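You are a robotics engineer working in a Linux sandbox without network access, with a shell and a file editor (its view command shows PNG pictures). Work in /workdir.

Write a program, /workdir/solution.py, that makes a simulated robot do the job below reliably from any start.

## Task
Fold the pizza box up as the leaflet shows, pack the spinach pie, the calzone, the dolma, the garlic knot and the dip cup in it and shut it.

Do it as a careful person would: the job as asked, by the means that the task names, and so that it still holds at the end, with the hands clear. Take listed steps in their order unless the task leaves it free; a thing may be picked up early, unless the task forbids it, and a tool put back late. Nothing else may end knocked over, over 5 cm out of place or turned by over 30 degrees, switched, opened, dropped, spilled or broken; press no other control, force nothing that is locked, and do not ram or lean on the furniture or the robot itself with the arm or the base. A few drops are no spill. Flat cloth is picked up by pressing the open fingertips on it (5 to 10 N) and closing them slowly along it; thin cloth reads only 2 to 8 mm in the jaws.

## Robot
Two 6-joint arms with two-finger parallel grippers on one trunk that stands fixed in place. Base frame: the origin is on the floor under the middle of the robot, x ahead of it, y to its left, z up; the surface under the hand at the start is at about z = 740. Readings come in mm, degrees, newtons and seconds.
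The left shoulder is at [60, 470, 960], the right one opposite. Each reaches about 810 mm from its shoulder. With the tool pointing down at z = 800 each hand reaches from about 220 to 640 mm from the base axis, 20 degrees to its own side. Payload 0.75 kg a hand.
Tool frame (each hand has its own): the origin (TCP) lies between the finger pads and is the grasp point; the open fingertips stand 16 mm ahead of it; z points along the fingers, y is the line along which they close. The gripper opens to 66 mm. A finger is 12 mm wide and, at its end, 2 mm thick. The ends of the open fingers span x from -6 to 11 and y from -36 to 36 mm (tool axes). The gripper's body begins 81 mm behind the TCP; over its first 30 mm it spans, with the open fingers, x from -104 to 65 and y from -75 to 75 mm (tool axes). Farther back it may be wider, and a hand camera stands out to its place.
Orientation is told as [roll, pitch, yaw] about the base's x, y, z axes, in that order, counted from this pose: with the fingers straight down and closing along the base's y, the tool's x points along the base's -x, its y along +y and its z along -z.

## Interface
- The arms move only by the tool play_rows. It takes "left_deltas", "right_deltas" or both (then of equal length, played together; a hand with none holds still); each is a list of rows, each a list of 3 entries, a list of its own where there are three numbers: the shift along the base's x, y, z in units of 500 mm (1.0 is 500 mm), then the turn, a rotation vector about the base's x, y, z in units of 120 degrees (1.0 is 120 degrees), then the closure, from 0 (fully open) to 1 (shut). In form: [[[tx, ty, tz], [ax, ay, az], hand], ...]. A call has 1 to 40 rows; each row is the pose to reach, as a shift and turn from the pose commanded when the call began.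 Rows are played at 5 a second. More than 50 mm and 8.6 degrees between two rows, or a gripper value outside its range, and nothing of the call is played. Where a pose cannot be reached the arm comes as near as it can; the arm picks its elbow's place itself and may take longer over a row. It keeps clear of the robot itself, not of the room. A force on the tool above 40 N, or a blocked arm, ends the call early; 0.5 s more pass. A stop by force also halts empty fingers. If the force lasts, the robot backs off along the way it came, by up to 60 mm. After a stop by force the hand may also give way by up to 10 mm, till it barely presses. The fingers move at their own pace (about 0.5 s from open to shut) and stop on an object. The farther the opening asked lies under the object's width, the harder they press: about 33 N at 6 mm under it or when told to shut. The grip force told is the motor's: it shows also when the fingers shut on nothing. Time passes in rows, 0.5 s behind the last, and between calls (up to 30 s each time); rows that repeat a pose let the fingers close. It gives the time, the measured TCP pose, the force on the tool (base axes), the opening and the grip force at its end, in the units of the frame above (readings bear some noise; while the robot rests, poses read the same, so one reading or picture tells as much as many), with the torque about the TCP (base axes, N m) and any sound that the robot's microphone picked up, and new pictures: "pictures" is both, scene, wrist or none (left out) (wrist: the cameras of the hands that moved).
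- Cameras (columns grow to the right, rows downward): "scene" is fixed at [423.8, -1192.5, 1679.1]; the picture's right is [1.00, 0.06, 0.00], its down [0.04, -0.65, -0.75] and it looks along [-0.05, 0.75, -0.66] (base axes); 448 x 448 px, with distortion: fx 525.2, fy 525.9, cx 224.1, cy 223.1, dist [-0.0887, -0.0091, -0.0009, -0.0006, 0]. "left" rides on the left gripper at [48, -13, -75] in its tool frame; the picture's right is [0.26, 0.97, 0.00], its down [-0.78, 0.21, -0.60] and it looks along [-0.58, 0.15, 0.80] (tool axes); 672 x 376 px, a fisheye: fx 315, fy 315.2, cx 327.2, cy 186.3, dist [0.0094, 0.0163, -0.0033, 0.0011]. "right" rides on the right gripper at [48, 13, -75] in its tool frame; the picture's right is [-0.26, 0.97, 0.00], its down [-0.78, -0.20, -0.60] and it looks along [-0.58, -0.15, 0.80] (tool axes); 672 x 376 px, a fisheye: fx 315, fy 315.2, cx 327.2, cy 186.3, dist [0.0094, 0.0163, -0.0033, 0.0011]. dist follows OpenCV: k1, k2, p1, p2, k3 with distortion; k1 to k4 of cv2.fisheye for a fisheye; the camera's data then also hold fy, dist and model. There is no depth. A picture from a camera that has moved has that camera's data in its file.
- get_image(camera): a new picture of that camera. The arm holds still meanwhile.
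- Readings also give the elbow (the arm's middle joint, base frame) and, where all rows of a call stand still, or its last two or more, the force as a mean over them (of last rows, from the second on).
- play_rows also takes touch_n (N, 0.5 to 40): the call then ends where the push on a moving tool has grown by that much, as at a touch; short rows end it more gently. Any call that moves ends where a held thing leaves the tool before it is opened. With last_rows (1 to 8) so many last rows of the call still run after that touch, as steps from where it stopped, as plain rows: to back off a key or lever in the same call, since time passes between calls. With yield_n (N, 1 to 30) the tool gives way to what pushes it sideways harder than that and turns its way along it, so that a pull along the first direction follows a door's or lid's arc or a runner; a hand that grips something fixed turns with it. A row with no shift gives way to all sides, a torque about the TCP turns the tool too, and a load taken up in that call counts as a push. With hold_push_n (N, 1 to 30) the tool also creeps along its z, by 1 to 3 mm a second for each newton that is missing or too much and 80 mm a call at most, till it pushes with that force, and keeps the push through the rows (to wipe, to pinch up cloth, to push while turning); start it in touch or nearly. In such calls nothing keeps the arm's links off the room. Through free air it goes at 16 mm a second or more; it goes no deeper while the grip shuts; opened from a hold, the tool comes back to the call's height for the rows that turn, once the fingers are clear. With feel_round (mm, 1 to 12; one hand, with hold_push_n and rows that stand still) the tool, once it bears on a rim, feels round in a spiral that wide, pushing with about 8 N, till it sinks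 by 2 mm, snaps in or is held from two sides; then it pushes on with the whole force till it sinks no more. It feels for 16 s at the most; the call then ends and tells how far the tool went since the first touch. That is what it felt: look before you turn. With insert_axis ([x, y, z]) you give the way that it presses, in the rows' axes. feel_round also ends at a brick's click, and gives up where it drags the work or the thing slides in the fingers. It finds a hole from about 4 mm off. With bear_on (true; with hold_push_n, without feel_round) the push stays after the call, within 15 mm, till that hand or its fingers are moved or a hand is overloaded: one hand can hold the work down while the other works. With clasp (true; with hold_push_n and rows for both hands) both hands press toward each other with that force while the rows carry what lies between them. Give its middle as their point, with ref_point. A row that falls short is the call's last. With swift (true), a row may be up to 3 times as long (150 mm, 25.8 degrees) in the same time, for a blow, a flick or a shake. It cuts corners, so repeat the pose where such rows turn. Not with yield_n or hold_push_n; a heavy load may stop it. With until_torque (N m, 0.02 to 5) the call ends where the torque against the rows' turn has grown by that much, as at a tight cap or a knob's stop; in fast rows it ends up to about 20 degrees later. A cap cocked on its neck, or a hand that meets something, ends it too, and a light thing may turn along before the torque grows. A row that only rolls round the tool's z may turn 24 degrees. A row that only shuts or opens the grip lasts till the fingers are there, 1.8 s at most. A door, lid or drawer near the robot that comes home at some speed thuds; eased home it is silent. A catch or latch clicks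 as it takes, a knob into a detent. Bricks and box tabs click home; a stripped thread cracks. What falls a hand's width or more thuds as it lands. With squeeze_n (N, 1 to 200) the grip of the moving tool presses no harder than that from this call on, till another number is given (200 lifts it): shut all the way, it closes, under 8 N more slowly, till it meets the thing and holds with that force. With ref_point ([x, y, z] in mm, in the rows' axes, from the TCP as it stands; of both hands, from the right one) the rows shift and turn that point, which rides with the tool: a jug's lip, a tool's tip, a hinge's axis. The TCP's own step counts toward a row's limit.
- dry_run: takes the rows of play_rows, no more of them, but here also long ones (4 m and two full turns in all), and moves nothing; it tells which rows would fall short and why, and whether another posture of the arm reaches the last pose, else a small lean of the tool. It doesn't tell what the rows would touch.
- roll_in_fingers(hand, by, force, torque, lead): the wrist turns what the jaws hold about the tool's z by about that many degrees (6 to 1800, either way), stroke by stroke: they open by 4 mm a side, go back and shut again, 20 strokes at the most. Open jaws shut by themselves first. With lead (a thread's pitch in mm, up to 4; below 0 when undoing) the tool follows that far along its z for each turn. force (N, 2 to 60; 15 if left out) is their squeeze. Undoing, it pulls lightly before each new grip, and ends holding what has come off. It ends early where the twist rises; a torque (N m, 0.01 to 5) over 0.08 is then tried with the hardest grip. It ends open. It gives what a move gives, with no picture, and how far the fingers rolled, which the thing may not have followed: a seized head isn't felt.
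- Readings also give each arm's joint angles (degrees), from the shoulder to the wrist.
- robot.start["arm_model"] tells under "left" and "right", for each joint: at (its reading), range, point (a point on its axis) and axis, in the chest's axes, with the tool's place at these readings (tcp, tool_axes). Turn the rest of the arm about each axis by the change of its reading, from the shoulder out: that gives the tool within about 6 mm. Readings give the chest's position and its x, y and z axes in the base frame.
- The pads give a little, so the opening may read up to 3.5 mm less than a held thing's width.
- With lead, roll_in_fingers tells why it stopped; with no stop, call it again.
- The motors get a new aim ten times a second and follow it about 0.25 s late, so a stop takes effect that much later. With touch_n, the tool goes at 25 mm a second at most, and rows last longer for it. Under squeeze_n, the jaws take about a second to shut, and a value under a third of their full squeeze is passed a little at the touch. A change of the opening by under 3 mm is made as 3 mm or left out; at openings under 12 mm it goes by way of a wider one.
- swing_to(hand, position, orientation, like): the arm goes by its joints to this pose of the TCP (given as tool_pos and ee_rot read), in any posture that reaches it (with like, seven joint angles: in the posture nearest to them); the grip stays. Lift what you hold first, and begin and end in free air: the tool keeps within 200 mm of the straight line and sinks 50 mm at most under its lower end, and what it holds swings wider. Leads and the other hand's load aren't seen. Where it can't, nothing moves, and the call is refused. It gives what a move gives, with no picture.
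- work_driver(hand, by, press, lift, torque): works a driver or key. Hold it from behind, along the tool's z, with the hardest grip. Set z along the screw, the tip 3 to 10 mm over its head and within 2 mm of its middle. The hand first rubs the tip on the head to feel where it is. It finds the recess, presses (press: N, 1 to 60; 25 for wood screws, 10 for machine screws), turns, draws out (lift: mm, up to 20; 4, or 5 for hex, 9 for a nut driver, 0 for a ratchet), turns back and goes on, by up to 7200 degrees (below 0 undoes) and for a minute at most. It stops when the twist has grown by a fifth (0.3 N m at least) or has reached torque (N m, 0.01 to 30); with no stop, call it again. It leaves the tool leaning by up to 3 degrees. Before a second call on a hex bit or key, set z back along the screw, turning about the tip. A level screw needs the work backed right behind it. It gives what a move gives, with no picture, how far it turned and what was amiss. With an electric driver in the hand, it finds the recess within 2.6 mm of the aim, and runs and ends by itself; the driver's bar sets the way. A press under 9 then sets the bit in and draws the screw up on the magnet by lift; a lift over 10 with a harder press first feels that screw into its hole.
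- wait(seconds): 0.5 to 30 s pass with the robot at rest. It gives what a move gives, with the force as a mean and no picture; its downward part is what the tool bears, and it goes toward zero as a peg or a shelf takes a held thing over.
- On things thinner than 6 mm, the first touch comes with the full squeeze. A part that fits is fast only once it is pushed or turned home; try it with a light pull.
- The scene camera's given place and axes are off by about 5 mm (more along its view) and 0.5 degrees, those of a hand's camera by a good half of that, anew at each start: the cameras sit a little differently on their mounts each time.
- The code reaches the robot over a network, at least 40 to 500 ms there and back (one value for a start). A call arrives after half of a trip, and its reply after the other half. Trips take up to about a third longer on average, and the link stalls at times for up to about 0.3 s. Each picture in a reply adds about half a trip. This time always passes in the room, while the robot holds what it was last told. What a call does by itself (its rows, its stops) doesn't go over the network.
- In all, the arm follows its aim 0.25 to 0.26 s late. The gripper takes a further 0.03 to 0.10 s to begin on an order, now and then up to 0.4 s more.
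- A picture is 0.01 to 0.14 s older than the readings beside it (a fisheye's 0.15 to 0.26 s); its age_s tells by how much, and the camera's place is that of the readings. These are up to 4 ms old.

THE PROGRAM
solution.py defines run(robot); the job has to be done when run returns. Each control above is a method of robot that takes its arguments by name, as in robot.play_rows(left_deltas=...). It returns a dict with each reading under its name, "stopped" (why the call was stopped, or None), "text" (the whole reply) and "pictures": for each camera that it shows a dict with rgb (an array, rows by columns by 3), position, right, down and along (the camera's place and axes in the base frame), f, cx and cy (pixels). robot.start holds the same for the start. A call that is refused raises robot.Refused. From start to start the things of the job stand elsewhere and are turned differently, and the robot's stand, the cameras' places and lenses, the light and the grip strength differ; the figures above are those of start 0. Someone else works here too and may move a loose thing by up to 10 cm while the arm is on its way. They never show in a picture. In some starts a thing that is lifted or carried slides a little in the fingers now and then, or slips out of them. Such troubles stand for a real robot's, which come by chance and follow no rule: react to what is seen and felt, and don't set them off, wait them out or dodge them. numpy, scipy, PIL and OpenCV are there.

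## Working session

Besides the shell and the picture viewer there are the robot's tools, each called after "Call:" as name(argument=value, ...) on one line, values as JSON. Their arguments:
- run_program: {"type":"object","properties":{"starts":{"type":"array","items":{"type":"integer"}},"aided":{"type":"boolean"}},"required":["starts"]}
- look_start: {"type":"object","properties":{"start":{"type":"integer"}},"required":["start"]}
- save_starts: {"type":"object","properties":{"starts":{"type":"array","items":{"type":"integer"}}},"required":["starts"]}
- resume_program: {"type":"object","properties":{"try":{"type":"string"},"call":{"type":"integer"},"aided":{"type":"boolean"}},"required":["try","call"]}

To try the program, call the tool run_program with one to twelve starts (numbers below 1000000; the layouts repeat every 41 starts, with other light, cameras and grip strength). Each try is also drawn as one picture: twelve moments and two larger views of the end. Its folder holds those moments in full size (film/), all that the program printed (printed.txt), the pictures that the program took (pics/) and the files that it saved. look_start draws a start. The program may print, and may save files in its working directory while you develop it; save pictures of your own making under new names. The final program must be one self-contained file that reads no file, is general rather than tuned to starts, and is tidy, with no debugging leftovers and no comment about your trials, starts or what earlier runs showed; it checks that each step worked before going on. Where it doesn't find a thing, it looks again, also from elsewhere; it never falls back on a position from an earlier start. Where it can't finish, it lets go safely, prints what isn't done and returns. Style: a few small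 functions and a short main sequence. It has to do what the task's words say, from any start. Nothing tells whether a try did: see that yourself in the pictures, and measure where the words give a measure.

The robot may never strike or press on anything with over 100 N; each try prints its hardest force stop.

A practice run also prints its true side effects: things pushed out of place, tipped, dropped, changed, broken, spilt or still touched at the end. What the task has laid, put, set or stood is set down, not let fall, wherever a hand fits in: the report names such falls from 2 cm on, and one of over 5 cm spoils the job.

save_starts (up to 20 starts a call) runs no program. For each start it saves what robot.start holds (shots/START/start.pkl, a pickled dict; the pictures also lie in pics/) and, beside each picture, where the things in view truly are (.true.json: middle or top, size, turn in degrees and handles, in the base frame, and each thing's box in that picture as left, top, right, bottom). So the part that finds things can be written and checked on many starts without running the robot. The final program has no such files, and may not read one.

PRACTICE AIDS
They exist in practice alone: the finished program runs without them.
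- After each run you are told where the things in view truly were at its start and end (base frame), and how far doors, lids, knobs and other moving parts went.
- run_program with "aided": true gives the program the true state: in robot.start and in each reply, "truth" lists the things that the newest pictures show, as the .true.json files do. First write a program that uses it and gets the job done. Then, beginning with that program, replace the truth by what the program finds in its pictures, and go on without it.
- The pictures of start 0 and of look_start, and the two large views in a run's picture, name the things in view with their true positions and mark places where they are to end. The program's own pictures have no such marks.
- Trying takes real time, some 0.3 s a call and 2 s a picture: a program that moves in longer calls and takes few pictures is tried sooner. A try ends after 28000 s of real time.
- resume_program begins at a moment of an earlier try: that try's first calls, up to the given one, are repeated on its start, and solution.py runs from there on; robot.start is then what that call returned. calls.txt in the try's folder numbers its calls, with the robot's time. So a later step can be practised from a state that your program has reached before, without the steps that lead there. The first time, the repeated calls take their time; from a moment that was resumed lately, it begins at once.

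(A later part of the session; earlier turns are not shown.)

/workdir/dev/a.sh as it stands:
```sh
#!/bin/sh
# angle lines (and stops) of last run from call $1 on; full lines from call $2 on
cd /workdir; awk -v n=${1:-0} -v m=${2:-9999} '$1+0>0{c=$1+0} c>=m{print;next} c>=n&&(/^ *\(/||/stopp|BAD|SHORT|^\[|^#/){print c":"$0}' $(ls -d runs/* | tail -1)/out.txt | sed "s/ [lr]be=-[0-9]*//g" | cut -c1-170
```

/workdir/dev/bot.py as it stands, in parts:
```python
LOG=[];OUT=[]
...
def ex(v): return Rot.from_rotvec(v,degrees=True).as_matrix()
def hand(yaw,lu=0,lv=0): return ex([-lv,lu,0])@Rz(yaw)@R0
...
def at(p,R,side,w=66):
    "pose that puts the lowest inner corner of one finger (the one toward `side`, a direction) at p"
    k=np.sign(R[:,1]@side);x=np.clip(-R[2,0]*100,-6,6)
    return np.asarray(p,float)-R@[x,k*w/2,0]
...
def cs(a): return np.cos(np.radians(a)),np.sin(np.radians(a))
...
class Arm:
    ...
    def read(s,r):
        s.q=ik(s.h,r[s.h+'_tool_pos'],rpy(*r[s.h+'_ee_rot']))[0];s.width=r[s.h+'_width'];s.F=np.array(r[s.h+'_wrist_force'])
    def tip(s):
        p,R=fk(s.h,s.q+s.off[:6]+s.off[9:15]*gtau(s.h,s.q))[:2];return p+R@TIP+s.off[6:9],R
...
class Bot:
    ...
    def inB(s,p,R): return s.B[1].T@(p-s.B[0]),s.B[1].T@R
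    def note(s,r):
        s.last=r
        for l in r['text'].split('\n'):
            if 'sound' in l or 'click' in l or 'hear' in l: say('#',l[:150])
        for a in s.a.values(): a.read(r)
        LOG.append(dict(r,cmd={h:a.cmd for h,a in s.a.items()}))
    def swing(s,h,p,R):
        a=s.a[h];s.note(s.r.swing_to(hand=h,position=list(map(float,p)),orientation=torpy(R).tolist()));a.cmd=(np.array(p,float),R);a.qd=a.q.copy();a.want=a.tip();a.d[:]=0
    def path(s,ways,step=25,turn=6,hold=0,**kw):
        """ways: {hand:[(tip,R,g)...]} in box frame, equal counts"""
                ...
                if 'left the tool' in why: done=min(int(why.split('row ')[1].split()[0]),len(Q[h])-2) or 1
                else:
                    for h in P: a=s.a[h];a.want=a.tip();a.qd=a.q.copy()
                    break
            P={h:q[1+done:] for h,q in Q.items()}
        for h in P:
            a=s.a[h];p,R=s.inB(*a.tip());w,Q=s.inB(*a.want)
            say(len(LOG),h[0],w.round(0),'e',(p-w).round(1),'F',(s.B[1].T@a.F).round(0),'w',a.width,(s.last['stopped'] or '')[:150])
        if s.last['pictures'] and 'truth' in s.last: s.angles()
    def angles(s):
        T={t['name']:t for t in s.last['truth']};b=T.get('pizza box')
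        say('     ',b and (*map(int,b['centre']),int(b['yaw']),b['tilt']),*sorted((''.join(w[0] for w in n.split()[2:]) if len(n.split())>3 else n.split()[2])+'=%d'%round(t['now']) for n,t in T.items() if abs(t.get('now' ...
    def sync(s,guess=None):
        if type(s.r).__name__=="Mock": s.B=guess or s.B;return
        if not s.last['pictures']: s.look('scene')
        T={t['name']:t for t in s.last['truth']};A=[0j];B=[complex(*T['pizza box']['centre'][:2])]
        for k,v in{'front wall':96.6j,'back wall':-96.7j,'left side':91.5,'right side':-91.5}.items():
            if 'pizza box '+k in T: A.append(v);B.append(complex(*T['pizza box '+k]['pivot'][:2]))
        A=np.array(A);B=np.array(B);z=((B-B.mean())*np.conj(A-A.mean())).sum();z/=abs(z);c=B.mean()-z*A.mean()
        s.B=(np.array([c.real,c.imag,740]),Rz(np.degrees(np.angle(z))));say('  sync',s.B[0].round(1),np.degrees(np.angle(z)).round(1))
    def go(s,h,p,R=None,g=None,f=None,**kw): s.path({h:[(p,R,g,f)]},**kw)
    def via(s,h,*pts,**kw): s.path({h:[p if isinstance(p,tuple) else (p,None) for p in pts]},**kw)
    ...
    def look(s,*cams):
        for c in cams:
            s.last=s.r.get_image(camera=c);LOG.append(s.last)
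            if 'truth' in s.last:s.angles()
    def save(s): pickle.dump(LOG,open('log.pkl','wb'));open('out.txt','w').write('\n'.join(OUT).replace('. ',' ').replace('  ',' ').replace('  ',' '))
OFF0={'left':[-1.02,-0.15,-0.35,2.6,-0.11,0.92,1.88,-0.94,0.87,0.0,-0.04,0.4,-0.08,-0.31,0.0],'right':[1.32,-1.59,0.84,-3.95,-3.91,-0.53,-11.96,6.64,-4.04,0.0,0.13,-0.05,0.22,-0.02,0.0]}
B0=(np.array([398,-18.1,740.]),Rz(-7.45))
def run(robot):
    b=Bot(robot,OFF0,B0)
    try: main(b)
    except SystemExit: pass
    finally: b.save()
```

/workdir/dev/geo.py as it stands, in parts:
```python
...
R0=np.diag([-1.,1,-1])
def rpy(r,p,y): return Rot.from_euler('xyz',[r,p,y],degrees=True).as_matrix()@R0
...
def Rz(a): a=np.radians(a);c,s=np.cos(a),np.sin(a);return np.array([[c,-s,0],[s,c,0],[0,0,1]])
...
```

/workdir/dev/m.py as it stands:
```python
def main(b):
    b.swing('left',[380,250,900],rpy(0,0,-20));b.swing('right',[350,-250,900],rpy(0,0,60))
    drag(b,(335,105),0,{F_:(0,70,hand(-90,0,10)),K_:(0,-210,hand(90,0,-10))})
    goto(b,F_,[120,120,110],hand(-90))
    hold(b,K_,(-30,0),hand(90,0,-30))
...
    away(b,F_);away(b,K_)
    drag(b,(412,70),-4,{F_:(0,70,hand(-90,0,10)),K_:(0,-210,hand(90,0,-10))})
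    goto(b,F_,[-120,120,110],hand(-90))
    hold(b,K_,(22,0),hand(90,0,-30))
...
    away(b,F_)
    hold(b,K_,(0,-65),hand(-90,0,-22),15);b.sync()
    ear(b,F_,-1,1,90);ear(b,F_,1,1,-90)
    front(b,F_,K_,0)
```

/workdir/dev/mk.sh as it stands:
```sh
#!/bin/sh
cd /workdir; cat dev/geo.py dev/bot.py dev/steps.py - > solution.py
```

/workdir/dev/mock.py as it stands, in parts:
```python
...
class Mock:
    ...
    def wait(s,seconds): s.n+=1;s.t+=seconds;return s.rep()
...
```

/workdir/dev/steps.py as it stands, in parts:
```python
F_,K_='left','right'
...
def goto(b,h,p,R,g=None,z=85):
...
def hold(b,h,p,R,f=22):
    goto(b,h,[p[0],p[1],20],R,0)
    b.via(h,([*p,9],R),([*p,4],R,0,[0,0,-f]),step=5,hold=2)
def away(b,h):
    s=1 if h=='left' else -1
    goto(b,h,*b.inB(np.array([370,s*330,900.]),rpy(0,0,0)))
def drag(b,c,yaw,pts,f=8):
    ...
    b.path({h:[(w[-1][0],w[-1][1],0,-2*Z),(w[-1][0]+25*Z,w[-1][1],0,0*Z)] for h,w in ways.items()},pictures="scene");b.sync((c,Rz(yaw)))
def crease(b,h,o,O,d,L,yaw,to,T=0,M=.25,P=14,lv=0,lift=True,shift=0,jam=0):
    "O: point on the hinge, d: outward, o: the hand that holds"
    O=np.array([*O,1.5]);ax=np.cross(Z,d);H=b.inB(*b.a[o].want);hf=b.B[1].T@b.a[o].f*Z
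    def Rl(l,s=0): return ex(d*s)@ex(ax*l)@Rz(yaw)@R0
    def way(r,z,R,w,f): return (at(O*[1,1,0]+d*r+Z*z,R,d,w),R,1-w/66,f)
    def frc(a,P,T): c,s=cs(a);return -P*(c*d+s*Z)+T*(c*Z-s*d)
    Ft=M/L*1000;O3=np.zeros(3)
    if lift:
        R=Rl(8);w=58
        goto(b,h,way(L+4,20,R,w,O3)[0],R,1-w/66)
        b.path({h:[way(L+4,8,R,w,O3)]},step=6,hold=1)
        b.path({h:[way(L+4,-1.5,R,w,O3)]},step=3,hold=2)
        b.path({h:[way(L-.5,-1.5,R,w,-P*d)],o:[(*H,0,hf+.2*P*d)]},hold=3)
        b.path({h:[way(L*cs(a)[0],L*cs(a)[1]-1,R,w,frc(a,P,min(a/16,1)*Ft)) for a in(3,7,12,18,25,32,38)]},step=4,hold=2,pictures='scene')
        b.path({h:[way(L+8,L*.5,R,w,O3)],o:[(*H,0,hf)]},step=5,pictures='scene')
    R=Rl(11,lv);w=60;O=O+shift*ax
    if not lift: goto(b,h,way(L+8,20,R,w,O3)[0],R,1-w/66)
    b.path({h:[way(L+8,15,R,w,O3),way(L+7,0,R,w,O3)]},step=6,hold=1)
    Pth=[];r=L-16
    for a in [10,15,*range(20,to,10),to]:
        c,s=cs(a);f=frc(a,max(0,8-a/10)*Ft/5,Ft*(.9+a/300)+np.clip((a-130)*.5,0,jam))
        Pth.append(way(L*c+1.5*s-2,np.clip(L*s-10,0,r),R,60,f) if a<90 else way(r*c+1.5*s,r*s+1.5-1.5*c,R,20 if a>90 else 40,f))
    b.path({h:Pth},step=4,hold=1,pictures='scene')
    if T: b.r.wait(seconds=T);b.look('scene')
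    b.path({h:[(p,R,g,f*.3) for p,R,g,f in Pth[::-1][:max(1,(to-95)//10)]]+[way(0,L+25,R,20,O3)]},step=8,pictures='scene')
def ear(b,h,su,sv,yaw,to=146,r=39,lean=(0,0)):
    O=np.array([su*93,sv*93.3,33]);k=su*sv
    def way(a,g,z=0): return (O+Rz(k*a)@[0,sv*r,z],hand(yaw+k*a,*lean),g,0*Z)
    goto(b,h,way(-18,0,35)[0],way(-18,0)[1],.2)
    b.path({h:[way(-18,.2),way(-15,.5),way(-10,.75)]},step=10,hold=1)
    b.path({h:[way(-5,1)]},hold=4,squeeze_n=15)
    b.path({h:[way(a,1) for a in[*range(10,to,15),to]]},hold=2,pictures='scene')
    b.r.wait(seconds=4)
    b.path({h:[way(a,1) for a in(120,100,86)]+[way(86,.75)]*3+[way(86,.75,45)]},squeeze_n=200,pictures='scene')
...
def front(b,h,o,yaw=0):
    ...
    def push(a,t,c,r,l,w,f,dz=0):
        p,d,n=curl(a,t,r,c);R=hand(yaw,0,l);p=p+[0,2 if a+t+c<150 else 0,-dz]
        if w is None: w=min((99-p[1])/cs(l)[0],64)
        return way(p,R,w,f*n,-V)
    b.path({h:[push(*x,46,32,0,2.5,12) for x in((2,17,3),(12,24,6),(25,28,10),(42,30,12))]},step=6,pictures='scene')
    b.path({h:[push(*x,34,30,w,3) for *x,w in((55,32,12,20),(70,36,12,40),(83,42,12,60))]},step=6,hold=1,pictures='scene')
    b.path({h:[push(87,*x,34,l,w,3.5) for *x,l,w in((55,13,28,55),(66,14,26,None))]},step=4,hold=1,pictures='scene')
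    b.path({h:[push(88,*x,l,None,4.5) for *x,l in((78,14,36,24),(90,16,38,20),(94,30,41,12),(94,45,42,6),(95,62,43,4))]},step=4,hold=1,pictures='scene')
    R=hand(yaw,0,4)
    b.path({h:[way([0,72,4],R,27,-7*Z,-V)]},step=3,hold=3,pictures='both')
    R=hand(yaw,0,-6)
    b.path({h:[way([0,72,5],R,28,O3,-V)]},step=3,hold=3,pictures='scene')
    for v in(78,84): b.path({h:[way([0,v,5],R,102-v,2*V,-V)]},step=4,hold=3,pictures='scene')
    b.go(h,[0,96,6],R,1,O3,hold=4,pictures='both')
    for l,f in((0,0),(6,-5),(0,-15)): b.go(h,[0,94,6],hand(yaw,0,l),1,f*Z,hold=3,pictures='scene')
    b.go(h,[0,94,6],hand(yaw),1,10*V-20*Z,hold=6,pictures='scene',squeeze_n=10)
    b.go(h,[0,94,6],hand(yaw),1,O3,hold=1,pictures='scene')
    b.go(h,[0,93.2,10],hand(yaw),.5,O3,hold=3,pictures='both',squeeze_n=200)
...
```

```bash
cd /workdir; dev/a.sh 56 67
```

```text
56:  (409, 79, 741, 177, 0) lfe=146 ls=89 rs=5
57:  (409, 79, 741, 177, 0) lfe=85 ls=89 rs=5
62:  (409, 78, 741, 177, 0) fw=11 iw=14 lfe=85 ls=89 wt=44
63:  (409, 78, 741, 177, 0) iw=3 lfe=85 ls=89 rs=5 wt=19
65:  (410, 79, 741, 177, 0) fw=31 iw=12 lfe=85 ls=89 rs=5 wt=42
66:  (410, 79, 741, 177, 0) fw=76 iw=14 lfe=88 ls=88 rs=5 wt=50
67 l [-0 80 53.] e [-0.5 0.2 0.3] F [-4 2 5.] w 43.5 
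  (410, 79, 741, 177, 0) fw=87 iw=13 lfe=89 ls=88 rs=5 wt=65
68 l [ 0 85 11.] e [0.9 1.2 1.4] F [-3 -3 7.] w 27.8 
  (410, 79, 741, 177, 0) fw=89 iw=61 lfe=90 ls=90 wt=98
69 l [ 0 85 3.] e [-1.3 -2.2 -1.2] F [-1 0 12.] w 27.1 
  (410, 79, 741, 177, 0) fw=89 iw=62 ls=90 rs=5 wt=97
70 l [ 0 86 6.] e [-1.6 -2.2 -1.8] F [-4 3 3.] w 27.8 
  (410, 79, 741, 177, 0) fw=89 iw=61 ls=90 rs=5 wt=97
71 l [-0 90 6.] e [-1.9 -4.6 -1.1] F [ 6 -8 -6.] w 25.3 
  (410, 79, 741, 177, 0) fw=89 iw=68 ls=90 rs=5 wt=92
73 l [-0 93 6.] e [-0.7 -3.6 3.2] F [ 1 -5 -5.] w 17.9 
  (410, 80, 744, 177, 1) bw=1 fw=89 iw=94 ls=90 rbe=1 rs=5 wt=76
74 l [-0 96 6.] e [ 2.7 -2.9 6 ] F [ 2 -3 -2.] w 8.3 
  (413, 79, 745, 176, 2) bw=2 fw=90 iw=110 ls=90 rbe=2 rs=5 wt=70
75 l [-0 94 6.] e [ 3.2 -1.7 4.1] F [ 6 -4 -5.] w 8.1 
  (413, 79, 744, 176, 1) bw=1 fw=90 iw=112 ls=90 rbe=1 rs=5 wt=68
76 l [-0 94 6.] e [-0.5 -0.8 0.1] F [ 5 -4 -7.] w 8.7 
  (411, 80, 742, 177, 0) fw=90 iw=113 ls=90 rbe=1 rs=5 wt=67
77 l [-0 94 6.] e [-1.5 0.2 -0.5] F [-3 2 8.] w 8.1 
  (411, 81, 742, 177, 0) fw=90 iw=106 ls=90 rbe=1 rs=5 wt=74
# heard: click, click
78 l [-0 94 6.] e [ 0.7 8.6 -1.3] F [ 1 -6 15.] w 8.7 
  (413, 89, 742, 177, 0) fw=90 iw=100 ls=90 rbe=1 rs=5 wt=80
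79 l [-0 94 6.] e [2.1 2.2 1 ] F [-2 3 -0.] w 8.7 
  (414, 83, 743, 177, 0) fw=90 iw=100 ls=90 rbe=1 rs=5 wt=80
80 l [ 0 93 10.] e [ 5.2 -3.8 7.3] F [ 1 -2 -2.] w 32.7 
  (414, 83, 742, 177, 0) fw=90 iw=99 ls=90 rbe=1 rs=5 wt=80
81 l [ 0 93 90.] e [ 4.9 -5.5 8.1] F [-0 -0 -4.] w 32.7 
  (414, 83, 742, 177, 0) fw=90 iw=99 ls=90 rbe=1 rs=5 wt=80
```

```bash
cd /workdir; for r in 039 040; do awk '$1+0>=29&&$1+0<=41{p=1} $1+0>41{p=0} p' runs/${r}_start0/out.txt | cut -c1-120; echo; done
```

```text
29 l [58 52 29.] e [ 2.4 -0.2 -1.2] F [ 4 -3 -3.] w 66.0 
29 r [ 51 -228 29.] e [ 1.7 0.6 -1.7] F [-1 0 -3.] w 66.0 
  (403, 77, 742, 178, 0) lfe=-44 llw=1 ls=95
 sync [402.9 77.4 740 ] -2.3
30 l [-120 120 110.] e [0.9 0.4 0.5] F [ 4 -4 -2.] w 66.0 
31 r [22 0 20.] e [-2.9 -0.6 -2.2] F [-1 -2 2.] w 66.0 
32 r [22 0 4.] e [-2.3 -0.9 -1.5] F [-3 -5 29.] w 66.0 
33 l [-116 35 24.] e [-0.6 0.9 2.9] F [0 0 2.] w 58.0 
34 l [-116 35 12.] e [-0.5 0.8 1 ] F [ 1 -2 2.] w 58.0 
35 l [-116 35 3.] e [-0.7 1.6 2.7] F [-2 4 12.] w 58.2 
36 l [-111 35 3.] e [2.7 1.8 2.8] F [-17 7 9.] w 59.8 
36 r [22 0 4.] e [-1.8 -1.4 -1.6] F [ 2 -1 27.] w 66.0 
37 l [-102 35 33.] e [ 2.1 4.7 -5.9] F [-12 1 -4.] w 59.8 
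  (407, 77, 741, 177, 0) lbe=-44 lfe=-44 ls=95 rs=28
38 l [-120 35 29.] e [ 1.1 0.4 -0.1] F [ 2 -5 -3.] w 58.0 
38 r [22 0 4.] e [ 1.8 -1.3 -1.4] F [-2 -2 24.] w 66.0 
  (407, 77, 741, 177, 0) lbe=-44 lfe=-44 ls=95 rs=9
39 l [-118 60 7.] e [-1 -0.8 1.3] F [-3 4 11.] w 61.2 
40 l [-53 60 21.] e [ 2.4 -0.5 2.7] F [-10 4 21.] w 20.9 
  (408, 77, 741, 177, 0) lbe=-44 ls=95 rbe=-20 rfe=-20 rs=145
  (408, 77, 741, 177, 0) lbe=-44 ls=95 rbe=-55 rfe=-55 rs=154

29 l [58 52 29.] e [ 0.8 0.2 -1.9] F [ 2 -2 -3.] w 66.0 
29 r [ 49 -228 29.] e [ 1.6 0.3 -2.2] F [ 0 0 -3.] w 66.0 
  (404, 77, 742, 178, 0) lfe=-26 llw=1 ls=90
 sync [403.9 77.3 740 ] -2.5
30 l [-120 120 110.] e [0.8 0.4 0.1] F [ 5 -4 -2.] w 66.0 
31 r [22 0 20.] e [-2 -0.2 -1.5] F [-0 0 1.] w 66.0 
32 r [22 0 4.] e [-0.6 -1.2 -1.4] F [ -8 -10 28.] w 66.0 
33 l [-116 35 24.] e [-1.7 0.6 2.7] F [-0 -1 3.] w 58.0 
34 l [-116 35 12.] e [-1.6 0.4 1 ] F [ 0 -1 2.] w 58.0 
35 l [-116 35 3.] e [-1.6 0.9 2.6] F [-2 4 10.] w 58.0 
36 l [-111 35 3.] e [2.8 1.7 2.7] F [-17 9 8.] w 60.0 
36 r [22 0 4.] e [-0 -1.4 -1.6] F [-5 -9 25.] w 66.0 
37 l [-102 35 33.] e [29.3 16.8 0.6] F [ 0 0 -4.] w 58.0 
  (407, 77, 741, 177, 0) lbe=-26 lfe=-26 ls=90 rs=4
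38 l [-120 35 29.] e [ 1.8 -0.2 0.2] F [ 3 -6 -4.] w 58.0 
38 r [22 0 4.] e [ 2.5 -2 -1.4] F [-3 -3 26.] w 65.8 
  (407, 77, 741, 177, 0) lbe=-26 lfe=-26 ls=90 rs=4
39 l [-118 60 7.] e [-0.8 -1.4 1.6] F [-2 3 9.] w 61.0 
40 l [-53 60 22.] e [ 6.6 14.8 -8.7] F [-3 2 2.] w 19.6 
  (408, 77, 741, 177, 0) lbe=-26 lfe=-26 ls=90 rs=5
  (408, 77, 741, 177, 0) lbe=-26 lfe=-26 ls=90 rs=5
```

```bash
cd /workdir; python - <<'E'
s=open('dev/bot.py').read()
i=s.index("def run(robot):")
s=s[:i]+'''class Tape:
    "records replies; with RESUME=(try,call) answers the first calls from that try's record"
    def __init__(s,robot):
        s.r=robot;s.old=[]
        if RESUME: s.old=pickle.load(open('/workdir/runs/%s/tape.pkl'%RESUME[0],'rb'))[:RESUME[1]+1]
        s.start=s.old[0][1] if s.old else robot.start;s.t=[('start',s.start)]
    def __getattr__(s,n):
        if n=='Refused': return s.r.Refused
        def f(**k):
            if len(s.t)<len(s.old):
                m,r=s.old[len(s.t)];assert m==n,(len(s.t),m,n)
            else: r=getattr(s.r,n)(**k)
            s.t.append((n,r));return r
        return f
RESUME=None
def run(robot):
    t=robot if type(robot).__name__=="Mock" else Tape(robot)
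    b=Bot(t,OFF0,B0)
    try: main(b)
    except SystemExit: pass
    finally:
        b.save()
        if t is not robot: pickle.dump(t.t,open('tape.pkl','wb'))
'''
s=s.replace("    def save(s): pickle.dump(LOG,open('log.pkl','wb'));","    def wait(s,t): s.note(s.r.wait(seconds=t))\n    def save(s): ")
open('dev/bot.py','w').write(s)
s=open('dev/steps.py').read()
i=s.index("def crease(");j=s.index("def ear(")
s=s[:i]+'''def crease(b,h,o,O,d,L,yaw,to,T=0,M=.25,P=14,lv=0,shift=0,jam=0):
    "O: point on the hinge, d: outward, o: the hand that holds"
    O=np.array([*O,0.]);ax=np.cross(Z,d);H=b.inB(*b.a[o].want);hf=b.B[1].T@b.a[o].f*Z
    def Rl(l,s=0): return ex(d*s)@ex(ax*l)@Rz(yaw)@R0
    def way(r,z,R,w,f): return (at(O+d*r+Z*z,R,d,w),R,1-w/66,f)
    def frc(a,P,T): c,s=cs(a);return -P*(c*d+s*Z)+T*(c*Z-s*d)
    def seat(R,w,r):
        nonlocal O
        b.path({h:[way(L+6,8,R,w,O3)]},step=8)
        b.path({h:[way(L+6,0,R,w,-4*Z)]},step=3,hold=1)
        b.path({h:[way(r,0,R,w,-P*d-2*Z)],o:[(*H,0,hf+.55*P*d)]},hold=2)
        e=b.inB(*b.a[h].tip())[0]-b.inB(*b.a[h].want)[0]
        if type(b.r).__name__!='Mock': O=O+d*(e@d)+Z*e[2]
    Ft=M/L*1000;O3=np.zeros(3)
    R=Rl(8);w=58
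    goto(b,h,way(L+6,20,R,w,O3)[0],R,1-w/66)
    seat(R,w,L)
    b.path({h:[way(L,0,R,w,-P*d)]*2+[way(L*cs(a)[0],L*cs(a)[1],R,w,frc(a,P,min(a/16,1)*Ft)) for a in(6,14,23,32,38)]},step=12,hold=1,pictures='scene')
    b.path({h:[way(L+8,L*.5,R,w,O3)],o:[(*H,0,hf)]},step=8,pictures='scene')
    R=Rl(11,lv);w=60;O=O+shift*ax
    b.path({h:[way(L+8,20,R,w,O3)]},step=8)
    seat(R,w,L-1)
    Pth=[];r=L-16
    for a in [10,15,*range(20,to,10),to]:
        c,s=cs(a);f=frc(a,P*np.clip((75-a)/50,0,1),Ft*(.9+a/300)+np.clip((a-130)*.5,0,jam))
        Pth.append(way(L*c+1.5*s-1,np.clip(L*s-7-a/15,0,r),R,60,f) if a<90 else way(r*c+1.5*s,r*s+1.5-1.5*c,R,20 if a>90 else 40,f))
    b.path({h:Pth,o:[(*H,0,hf+.55*(-w[3]@d)*d) for w in Pth]},step=6,hold=1,pictures='scene')
    if T: b.wait(T);b.look('scene')
    Pth=[(p,R,g,f*.3) for p,R,g,f in Pth[::-1][:max(1,(to-95)//10)]]+[way(0,L+25,R,20,O3)]
    b.path({h:Pth,o:[(*H,0,hf)]*len(Pth)},step=8,pictures='scene')
'''+s[j:]
s=s.replace("b.r.wait(seconds=4)","b.wait(4)")
i=s.index("    R=hand(yaw,0,4)\n")
s=s[:i]+'''    b.path({h:[way([0,72,4],hand(yaw,0,4),27,-7*Z,-V)]},step=3,hold=2)
    R=hand(yaw,0,-4)
    b.path({h:[way([0,72,4],R,28,O3,-V)]},step=3,hold=1)
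    b.path({h:[way([0,v,4],R,101-v,2*V,-V) for v in(78,84)]+[([0,95,4],R,1,-4*Z)]},step=2,hold=3,pictures='scene')
    b.go(h,[0,94,5],hand(yaw),1,4*V-24*Z,hold=6,pictures='scene',squeeze_n=12)
    b.go(h,[0,94,5],hand(yaw),1,O3,hold=1,pictures='scene')
    b.via(h,([0,93.2,10],hand(yaw),.6),([0,93.2,75],hand(yaw),.6),squeeze_n=200,pictures='scene')
    b.via(h,([0,92,62],hand(yaw+60),1),([0,92,53],hand(yaw+60),1),([0,92,52],hand(yaw+60),1,-25*Z),hold=3,pictures='scene')
    b.via(h,([0,92,52],None,1,O3),([0,92,80],None,1,O3),pictures='scene')
'''
open('dev/steps.py','w').write(s)
open('dev/m.py','w').write('''def main(b):
    b.swing('left',[380,250,900],rpy(0,0,-20));b.swing('right',[350,-250,900],rpy(0,0,60))
    two={F_:(0,70,hand(-90,0,10)),K_:(0,-210,hand(90,0,-10))}
    drag(b,(338,60),0,two)
    goto(b,F_,[120,120,110],hand(-90))
    hold(b,K_,(-45,0),hand(90,0,-30))
    crease(b,F_,K_,(91.5,35),U,49.2,-90,151,T=15,jam=8,lv=-12,shift=30)
    away(b,F_);away(b,K_)
    drag(b,(408,0),0,two)
    goto(b,F_,[-120,120,110],hand(-90))
    hold(b,K_,(25,0),hand(90,0,-30))
    crease(b,F_,K_,(-91.5,35),-U,49.2,-90,151,T=15,jam=8,lv=12,shift=-30)
    away(b,F_);away(b,K_)
    hold(b,F_,(0,65),hand(90,0,22),15);b.sync()
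    ear(b,K_,-1,-1,-90);ear(b,K_,1,-1,90)
    away(b,K_);away(b,F_)
    hold(b,K_,(0,-55),hand(-90,0,-22),15);b.sync()
    ear(b,F_,-1,1,90);ear(b,F_,1,1,-90)
    front(b,F_,K_,0)
    away(b,F_);away(b,K_);b.look('scene')
''')
E
dev/mk.sh < dev/m.py; python dev/mock.py
```

```text
call 10 {'low body right': 60}
call 11 {'low body right': 17}
call 15 {'low body right': 18, 'hands': 1}
call 16 {'hands': 2}
call 17 {'hands': 3, 'low body right': 17}
call 21 {'low body right': 18}
call 22 {'low body right': 18, 'hands': 2}
call 25 {'hands': 2, 'low body right': 17}
call 27 {'low body right': 21}
call 36 {'low body right': 15}
call 40 {'low body right': 10, 'hands': 3}
call 41 {'hands': 2}
call 42 {'hands': 13, 'low body right': 11}
call 46 {'low body right': 10}
call 47 {'low body right': 10}
call 50 {'low body right': 13}
call 52 {'low body right': 19}
call 54 {'low body left': 41}
call 58 {'hands': 18}
call 68 {'low body left': 44}
call 70 {'low body right': 40}
call 74 {'hands': 13}
call 76 {'hands': 19}
call 89 {'low body left': 43}
call 90 {'low body left': 56}
call 103 {'low body right': 43}
[] 104 calls 276 s
```

Call:
run_program(starts=[0], aided=true)

```text
start 0: the program ran to its end; ended at 369 s after 106 calls; force stops 0; side effects: none; picture: runs/041_start0/film.png
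truly, at the start (base frame, mm): pizza box middle [398.0, -18.0, 741.0], turned 173.0 degrees; spinach pie middle [447.0, 289.0, 751.0], turned -113.0 degrees; pizza box inside top [398.0, -20.0, 743.0], turned 173.0 degrees; calzone middle [420.0, 380.0, 751.0], turned -29.0 degrees; dolma middle [316.0, -420.0, 750.0], turned 179.0 degrees; garlic knot middle [314.0, -585.0, 751.0], turned -111.0 degrees; dip cup middle [571.0, 173.0, 752.0], turned -172.0 degrees; pizza box right front ear middle [299.0, 118.0, 741.0], turned to -0.0 degrees (shut 90.0, open 0.0); pizza box front wall middle [414.0, 102.0, 741.0], turned to -0.0 degrees (shut 90.0, open 0.0); pizza box wall top middle [417.0, 130.0, 741.0], turned to -0.0 degrees (shut 90.0, open 0.0); pizza box inner wall middle [421.0, 157.0, 741.0], turned to 0.0 degrees (shut 90.0, open 0.0); pizza box right side middle [283.0, -3.0, 741.0], turned to 0.0 degrees (shut 90.0, open 0.0); pizza box left front ear middle [529.0, 88.0, 741.0], turned to -0.0 degrees (shut 90.0, open 0.0); pizza box left side middle [513.0, -33.0, 741.0], turned to 0.0 degrees (shut 90.0, open 0.0); pizza box right back ear middle [267.0, -123.0, 741.0], turned to 0.0 degrees (shut 90.0, open 0.0); pizza box back wall middle [382.0, -138.0, 741.0], turned to -0.0 degrees (shut 90.0, open 0.0)
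truly, at the end (base frame, mm): pizza box middle [408.0, 15.0, 741.0], turned 179.0 degrees; spinach pie middle [447.0, 289.0, 751.0], turned -113.0 degrees; pizza box inside top [408.0, 14.0, 743.0], turned 179.0 degrees; calzone middle [420.0, 380.0, 751.0], turned -29.0 degrees; dolma middle [316.0, -420.0, 750.0], turned 179.0 degrees; garlic knot middle [314.0, -585.0, 751.0], turned -111.0 degrees; dip cup middle [571.0, 173.0, 752.0], turned -172.0 degrees; pizza box lid flap middle [400.0, -333.0, 742.0], turned to 0.3 degrees (shut 90.0, open 0.0); pizza box lid middle [402.0, -222.0, 742.0], turned to -0.2 degrees (shut 90.0, open 0.0); pizza box right lid wing middle [296.0, -223.0, 742.0], turned to 0.2 degrees (shut 90.0, open 0.0); pizza box left lid wing middle [509.0, -227.0, 742.0], turned to 0.3 degrees (shut 90.0, open 0.0); pizza box wall top middle [410.0, 109.0, 792.0], turned to 69.9 degrees (shut 90.0, open 0.0); pizza box front wall middle [410.0, 112.0, 766.0], turned to 89.7 degrees (shut 90.0, open 0.0); pizza box right front ear middle [347.0, 110.0, 766.0], turned to 89.6 degrees (shut 90.0, open 0.0); pizza box inner wall middle [410.0, 105.0, 769.0], turned to 107.6 degrees (shut 90.0, open 0.0); pizza box left front ear middle [472.0, 107.0, 766.0], turned to 89.6 degrees (shut 90.0, open 0.0)
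truly, parts that move: pizza box right front ear turns from 90 (shut) to 0 (open) degrees: -0 at the start, -70.1 to 145.4 on the way, 89.6 at the end; pizza box front wall turns from 90 (shut) to 0 (open) degrees: -0 at the start, -0 to 90.6 on the way, 89.7 at the end; pizza box wall top turns from 90 (shut) to 0 (open) degrees: -0 at the start, -0 to 97.7 on the way, 69.9 at the end; pizza box inner wall turns from 90 (shut) to 0 (open) degrees: 0 at the start, -1.3 to 109.5 on the way, 107.6 at the end; pizza box right side turns from 90 (shut) to 0 (open) degrees: 0 at the start, 0 to 158.2 on the way, 90.1 at the end; pizza box left front ear turns from 90 (shut) to 0 (open) degrees: -0 at the start, -32 to 145.2 on the way, 89.6 at the end; pizza box left side turns from 90 (shut) to 0 (open) degrees: 0 at the start, 0 to 147.7 on the way, 89.9 at the end; pizza box right back ear turns from 90 (shut) to 0 (open) degrees: 0 at the start, -70 to 145.7 on the way, 70.4 at the end
```

```bash
cd /workdir; dev/a.sh 5 88 | sed 's/ lfe=[0-9-]* / /'; dev/a.sh 48 48 | grep -E "be=|^ *\(" | head -0; grep -E "be=1" $(ls -d runs/* | tail -1)/out.txt | head -4
```

```text
8:  (359, 51, 742, 177, 0)
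16:  (358, 53, 741, 178, 0) ls=35
17:  (358, 53, 741, 178, 0) ls=14
22:  (358, 53, 741, 178, 0) ls=143
22:  (358, 54, 741, 178, 0) ls=148
25:  (358, 54, 741, 178, 0) ls=88
33:  (404, 13, 741, 179, 0) ls=88
41:  (405, 14, 741, 179, 0) ls=88 rs=33
42:  (405, 14, 741, 179, 0) ls=88 rs=12
47:  (406, 14, 741, 179, 0) ls=88 rfe=-34 rs=149
47:  (406, 15, 741, 179, 0) ls=88 rfe=-70 rs=158
50:  (406, 15, 741, 179, 0) ls=88 rfe=-40 rs=95
54:  (407, 15, 741, 179, 0) ls=88 rfe=-40 rs=94
59:  (407, 15, 741, 179, 0) ls=88 rbe=145 rfe=-40 rs=85
61:  (407, 14, 741, 178, 0) ls=88 rbe=85 rfe=-40 rs=87
65:  (407, 14, 741, 178, 0) lbe=142 ls=89 rfe=-39 rs=87
67:  (407, 14, 741, 179, 0) lbe=83 ls=88 rfe=-39 rs=87
71:  (407, 14, 741, 179, 0) lbe=78 ls=88 rbe=72 rfe=-39 rs=88
76:  (407, 15, 741, 179, 0) lbe=78 ls=88 rbe=70 rfe=145 rs=84
78:  (407, 15, 741, 179, 0) lbe=78 ls=88 rbe=70 rfe=85 rs=87
82:  (407, 15, 741, 178, 0) lbe=77 ls=89 rbe=70 rfe=85 rs=87
84:  (407, 15, 741, 178, 0) lbe=77 ls=89 rbe=70 rs=87
88 l [ 0 169 3.] e [ 0.6 -1.9 2.2] F [-3 16 6.] w 60.0 
89 l [ 0 148 51.] e [-19.1 -25.6 0.6] F [-2 1 -1.] w 58.0 
  (408, 14, 741, 178, 0) iw=-1 lbe=77 rbe=70 rfe=85 rs=87 wt=16
90 l [ 0 179 54.] e [ 0.9 -1.3 -1.5] F [ 5 -5 -2.] w 58.0 
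  (408, 14, 741, 178, 0) iw=-1 lbe=77 ls=88 rbe=70 rs=87 wt=16
91 l [ 0 196 0.] e [1.9 9.4 0.6] F [-6 6 9.] w 0.0 
92 l [ 0 143 74.] e [0 0.9 0.2] F [ 0 2 -4.] w 0.0 
  (408, 14, 741, 178, 0) fw=31 iw=11 lbe=77 rbe=70 rfe=85 rs=87 wt=43
93 l [ 0 103 65.] e [-0.4 -2.7 0.9] F [-3 4 5.] w 59.8 
  (408, 14, 741, 178, 0) fw=85 iw=8 lbe=77 rbe=70 rfe=89 rs=87 wt=39
94 l [ 0 80 53.] e [-0.4 0.3 -0.4] F [-5 4 5.] w 43.0 
  (408, 14, 741, 178, 0) fw=91 iw=12 lbe=77 rbe=70 rfe=92 rs=88 wt=62
95 l [-0 85 11.] e [ 2.4 -0.5 2.4] F [-4 0 6.] w 27.1 
  (408, 14, 741, 178, 0) fw=90 iw=59 lbe=77 rbe=70 rfe=90 rs=90 wt=98
96 l [ 0 85 3.] e [-0.9 -3 -1.2] F [-2 1 8.] w 26.9 
97 l [-0 86 5.] e [-1.1 -2.6 -0.7] F [-4 2 -1.] w 27.4 
98 l [ 0 95 4.] e [-1.1 -3 1.2] F [ 6 -9 0.] w 8.5 
  (408, 14, 741, 178, 0) fw=90 iw=110 lbe=77 rbe=70 rfe=90 rs=90 wt=71
99 l [ 0 94 5.] e [-1.6 -1.9 -0.4] F [ 9 -14 13.] w 8.3 
  (408, 15, 741, 178, 0) fw=90 iw=109 lbe=77 rbe=70 rfe=90 rs=90 wt=72
100 l [ 0 94 5.] e [-3 -1.4 0.5] F [-2 -1 -5.] w 8.3 
  (408, 15, 742, 179, 0) fw=90 iw=108 lbe=77 rbe=70 rfe=90 rs=90 wt=72
101 l [-0 93 75.] e [ 0.9 -0.9 1 ] F [-1 -1 -3.] w 26.2 
  (408, 15, 741, 179, 0) fw=90 iw=108 lbe=77 rbe=70 rfe=90 rs=90 wt=70
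102 l [ 0 92 52.] e [-0.6 0.4 1.5] F [ 4 -3 33.] w 0.0 
  (408, 15, 741, 179, 0) fw=90 iw=108 lbe=77 rbe=70 rfe=90 rs=90 wt=70
103 l [ 0 92 80.] e [ 1.1 -1.1 -1.1] F [ 0 -0 -3.] w 0.0 
  (408, 15, 741, 179, 0) fw=90 iw=108 lbe=77 rbe=70 rfe=90 rs=90 wt=70
104 l [-44 315 160.] e [ 0.8 -0.7 -0.7] F [ 5 -2 -1.] w 0.0 
105 r [ -28 -345 160.] e [-0.3 0.7 0.1] F [ 5 1 -1.] w 66.0 
  (408, 15, 741, 179, 0) fw=90 iw=108 rfe=90 wt=70
  (407, 15, 741, 179, 0) lfe=-15 ls=88 rbe=145 rfe=-40 rs=85
  (407, 14, 741, 178, 0) lbe=142 lfe=-15 ls=89 rfe=-39 rs=87
```

```bash
cd /workdir; grep '#' runs/041_start0/out.txt; python - <<'E'
import pickle
t=pickle.load(open('runs/041_start0/tape.pkl','rb'))
print(len(t))
for i in range(96,len(t)):
    r=t[i][1]
    T={x['name'][10:]:x for x in r.get('truth',[])}
    print(i,t[i][0],list(r['pictures']),[ (k,T[k]['now']) for k in('front wall','wall top','inner wall') if k in T],[l for l in r['text'].split('\n') if 'hear' in l])
print(t[100][1]['text'][:1800])
E
ls runs/041_start0/film
```

```text
107
96 play_rows [] [('front wall', 89.2), ('wall top', 97.0), ('inner wall', 61.3)] []
97 play_rows [] [('front wall', 88.7), ('wall top', 96.7), ('inner wall', 61.4)] []
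98 play_rows ['scene'] [('front wall', 90.3), ('wall top', 70.6), ('inner wall', 109.5)] []
99 play_rows ['scene'] [('front wall', 89.9), ('wall top', 71.6), ('inner wall', 108.6)] []
100 play_rows ['scene'] [('front wall', 89.9), ('wall top', 72.2), ('inner wall', 108.0)] []
101 play_rows ['scene'] [('front wall', 89.8), ('wall top', 69.7), ('inner wall', 108.3)] []
102 play_rows ['scene'] [('front wall', 89.7), ('wall top', 70.1), ('inner wall', 107.8)] []
103 play_rows ['scene'] [('front wall', 89.7), ('wall top', 69.8), ('inner wall', 107.9)] []
104 play_rows [] [('front wall', 89.7), ('wall top', 69.8), ('inner wall', 107.8)] []
105 play_rows [] [('front wall', 89.7), ('wall top', 69.9), ('inner wall', 107.6)] []
106 get_image ['scene'] [('front wall', 89.7), ('wall top', 69.9), ('inner wall', 107.6)] []
time: 347.1
left_tool_pos: [407.9, 104.1, 760.4]
left_ee_rot: [1.1, -1.6, -5.0]
left_wrist_force: [-2.4, -1.0, -5.2]
left_wrist_torque: [0.09, -0.25, 0.02]
left_width: 8.3
left_gripper_force: 23.5
left_joint angles: [47.1, 45.4, 0.0, 78.8, -2.2, 55.4, 43.4]
left_elbow: [234.0, 283.0, 1128.0]
right_tool_pos: [410.0, -57.2, 760.7]
right_ee_rot: [-5.9, 22.5, -95.8]
right_wrist_force: [-0.7, 0.1, 21.1]
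right_wrist_torque: [0.08, -0.02, 0.12]
right_width: 66.0
right_gripper_force: 0.1
right_joint angles: [42.7, 45.6, 0.0, 82.0, 29.0, 42.8, 117.5]
right_elbow: [248.0, -295.9, 1126.8]
left joints allow a turn about the tool's z of: [210.0, -130.0]
chest position: [-0.1, 0.1, 960.0]
chest axes: [[1.0, 0.0, 0.0002], [0.0, 1.0, 0.0], [-0.0002, 0.0, 1.0]]
00_0s.png
01_37s.png
02_54s.png
03_99s.png
04_130s.png
05_157s.png
06_221s.png
07_265s.png
08_325s.png
09_347s.png
10_355s.png
11_369s.png
```

```bash
cd /workdir; cp dev/m.py dev/m41.py; cat >> dev/m.py <<'E'
    goto(b,F_,[40,55,15],hand(90,0,0),0);b.look('left')
    goto(b,F_,[25,60,12],hand(90,0,-25),0);b.look('left')
    for u,v in((50,89),(-50,89),(0,88)):
        goto(b,F_,[u,v,62],hand(90),1)
        b.via(F_,([u,v,54],None),([u,v,53],None,1,-30*Z),hold=4);b.angles()
        b.via(F_,([u,v,54],None,1,0*Z),([u,v,70],None));b.angles()
RESUME=('041_start0',106)
E
sed -i "s/if s.last\['pictures'\] and 'truth' in s.last: s.angles()/if kw.get('pictures') and 'truth' in s.last: s.angles()/" dev/bot.py
dev/mk.sh < dev/m.py
```

```text
(no output)
```

Call:
resume_program(try="041_start0", call=106, aided=true)

```text
start 0: the program ran to its end; ended at 376 s after 2 calls; force stops 0; side effects: none; picture: runs/042_start0/film.png
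truly, at the start (base frame, mm): pizza box middle [398.0, -18.0, 741.0], turned 173.0 degrees; spinach pie middle [447.0, 289.0, 751.0], turned -113.0 degrees; pizza box inside top [398.0, -20.0, 743.0], turned 173.0 degrees; calzone middle [420.0, 380.0, 751.0], turned -29.0 degrees; dolma middle [316.0, -420.0, 750.0], turned 179.0 degrees; garlic knot middle [314.0, -585.0, 751.0], turned -111.0 degrees; dip cup middle [571.0, 173.0, 752.0], turned -172.0 degrees; pizza box right front ear middle [299.0, 118.0, 741.0], turned to -0.0 degrees (shut 90.0, open 0.0); pizza box front wall middle [414.0, 102.0, 741.0], turned to -0.0 degrees (shut 90.0, open 0.0); pizza box wall top middle [417.0, 130.0, 741.0], turned to -0.0 degrees (shut 90.0, open 0.0); pizza box inner wall middle [421.0, 157.0, 741.0], turned to 0.0 degrees (shut 90.0, open 0.0); pizza box right side middle [283.0, -3.0, 741.0], turned to 0.0 degrees (shut 90.0, open 0.0); pizza box left front ear middle [529.0, 88.0, 741.0], turned to -0.0 degrees (shut 90.0, open 0.0); pizza box left side middle [513.0, -33.0, 741.0], turned to 0.0 degrees (shut 90.0, open 0.0); pizza box right back ear middle [267.0, -123.0, 741.0], turned to 0.0 degrees (shut 90.0, open 0.0); pizza box back wall middle [382.0, -138.0, 741.0], turned to -0.0 degrees (shut 90.0, open 0.0)
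truly, at the end (base frame, mm): pizza box middle [408.0, 15.0, 741.0], turned 179.0 degrees; spinach pie middle [447.0, 289.0, 751.0], turned -113.0 degrees; pizza box inside top [408.0, 14.0, 743.0], turned 179.0 degrees; calzone middle [420.0, 380.0, 751.0], turned -29.0 degrees; dolma middle [316.0, -420.0, 750.0], turned 179.0 degrees; garlic knot middle [314.0, -585.0, 751.0], turned -111.0 degrees; dip cup middle [571.0, 173.0, 752.0], turned -172.0 degrees; pizza box inner wall middle [410.0, 105.0, 769.0], turned to 107.6 degrees (shut 90.0, open 0.0); pizza box front wall middle [410.0, 112.0, 766.0], turned to 89.7 degrees (shut 90.0, open 0.0); pizza box wall top middle [410.0, 109.0, 792.0], turned to 69.9 degrees (shut 90.0, open 0.0); pizza box left side middle [499.0, 13.0, 766.0], turned to 89.8 degrees (shut 90.0, open 0.0); pizza box right side middle [316.0, 17.0, 766.0], turned to 90.1 degrees (shut 90.0, open 0.0); pizza box left back ear middle [470.0, -85.0, 766.0], turned to 77.1 degrees (shut 90.0, open 0.0); pizza box lid flap middle [400.0, -333.0, 742.0], turned to 0.3 degrees (shut 90.0, open 0.0); pizza box back wall middle [405.0, -106.0, 742.0], turned to 0.2 degrees (shut 90.0, open 0.0); pizza box right back ear middle [340.0, -86.0, 766.0], turned to 70.4 degrees (shut 90.0, open 0.0)
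truly, parts that move: pizza box right front ear turns from 90 (shut) to 0 (open) degrees: -0 at the start, -70.1 to 145.4 on the way, 89.6 at the end; pizza box front wall turns from 90 (shut) to 0 (open) degrees: -0 at the start, -0 to 90.6 on the way, 89.7 at the end; pizza box wall top turns from 90 (shut) to 0 (open) degrees: -0 at the start, -0 to 97.7 on the way, 69.9 at the end; pizza box inner wall turns from 90 (shut) to 0 (open) degrees: 0 at the start, -1.3 to 109.5 on the way, 107.6 at the end; pizza box right side turns from 90 (shut) to 0 (open) degrees: 0 at the start, 0 to 158.2 on the way, 90.1 at the end; pizza box left front ear turns from 90 (shut) to 0 (open) degrees: -0 at the start, -32 to 145.2 on the way, 89.6 at the end; pizza box left side turns from 90 (shut) to 0 (open) degrees: 0 at the start, 0 to 147.7 on the way, 89.8 at the end; pizza box right back ear turns from 90 (shut) to 0 (open) degrees: 0 at the start, -70 to 145.7 on the way, 70.4 at the end
```

```bash
cd /workdir; dev/a.sh 106 106; d=$(ls -d runs/* | tail -1); ls $d/pics | tail -6
```

```text
107 l [40 55 15.] e [-1.8 1.8 -1 ] F [-1 0 2.] w 66.0 
  (408, 15, 741, 179, 0) fw=90 iw=108 lbe=77 ls=90 rfe=90 rs=90 wt=70
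BAD POSE left [433.03 73.6 776.33] [ 53.79 70.79 24.63 -18.42 101.41 140.07] 4.791704986875516
140_scene.json
140_scene.png
142_left.json
142_left.png
```

View /workdir/runs/042_start0/pics/142_left.png

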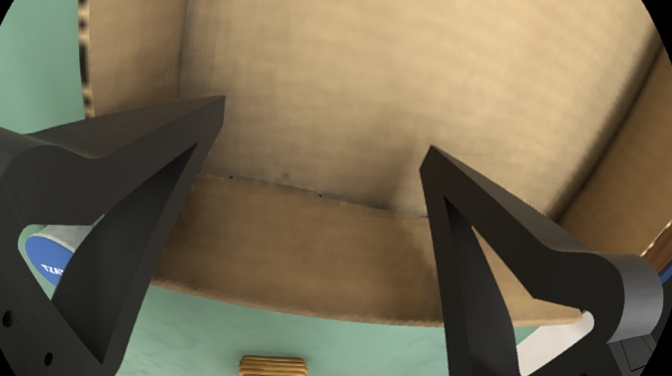

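```bash
cd /workdir; python -c "
from PIL import Image
m=Image.open('runs/042_start0/pics/142_left.png').crop((190,150,440,240)).rotate(180).resize((1000,360),Image.BICUBIC).save('dev/v.png')"
sed -i '/hand(90,0,-25)/d' dev/m.py; dev/mk.sh < dev/m.py
```

```text
(no output)
```

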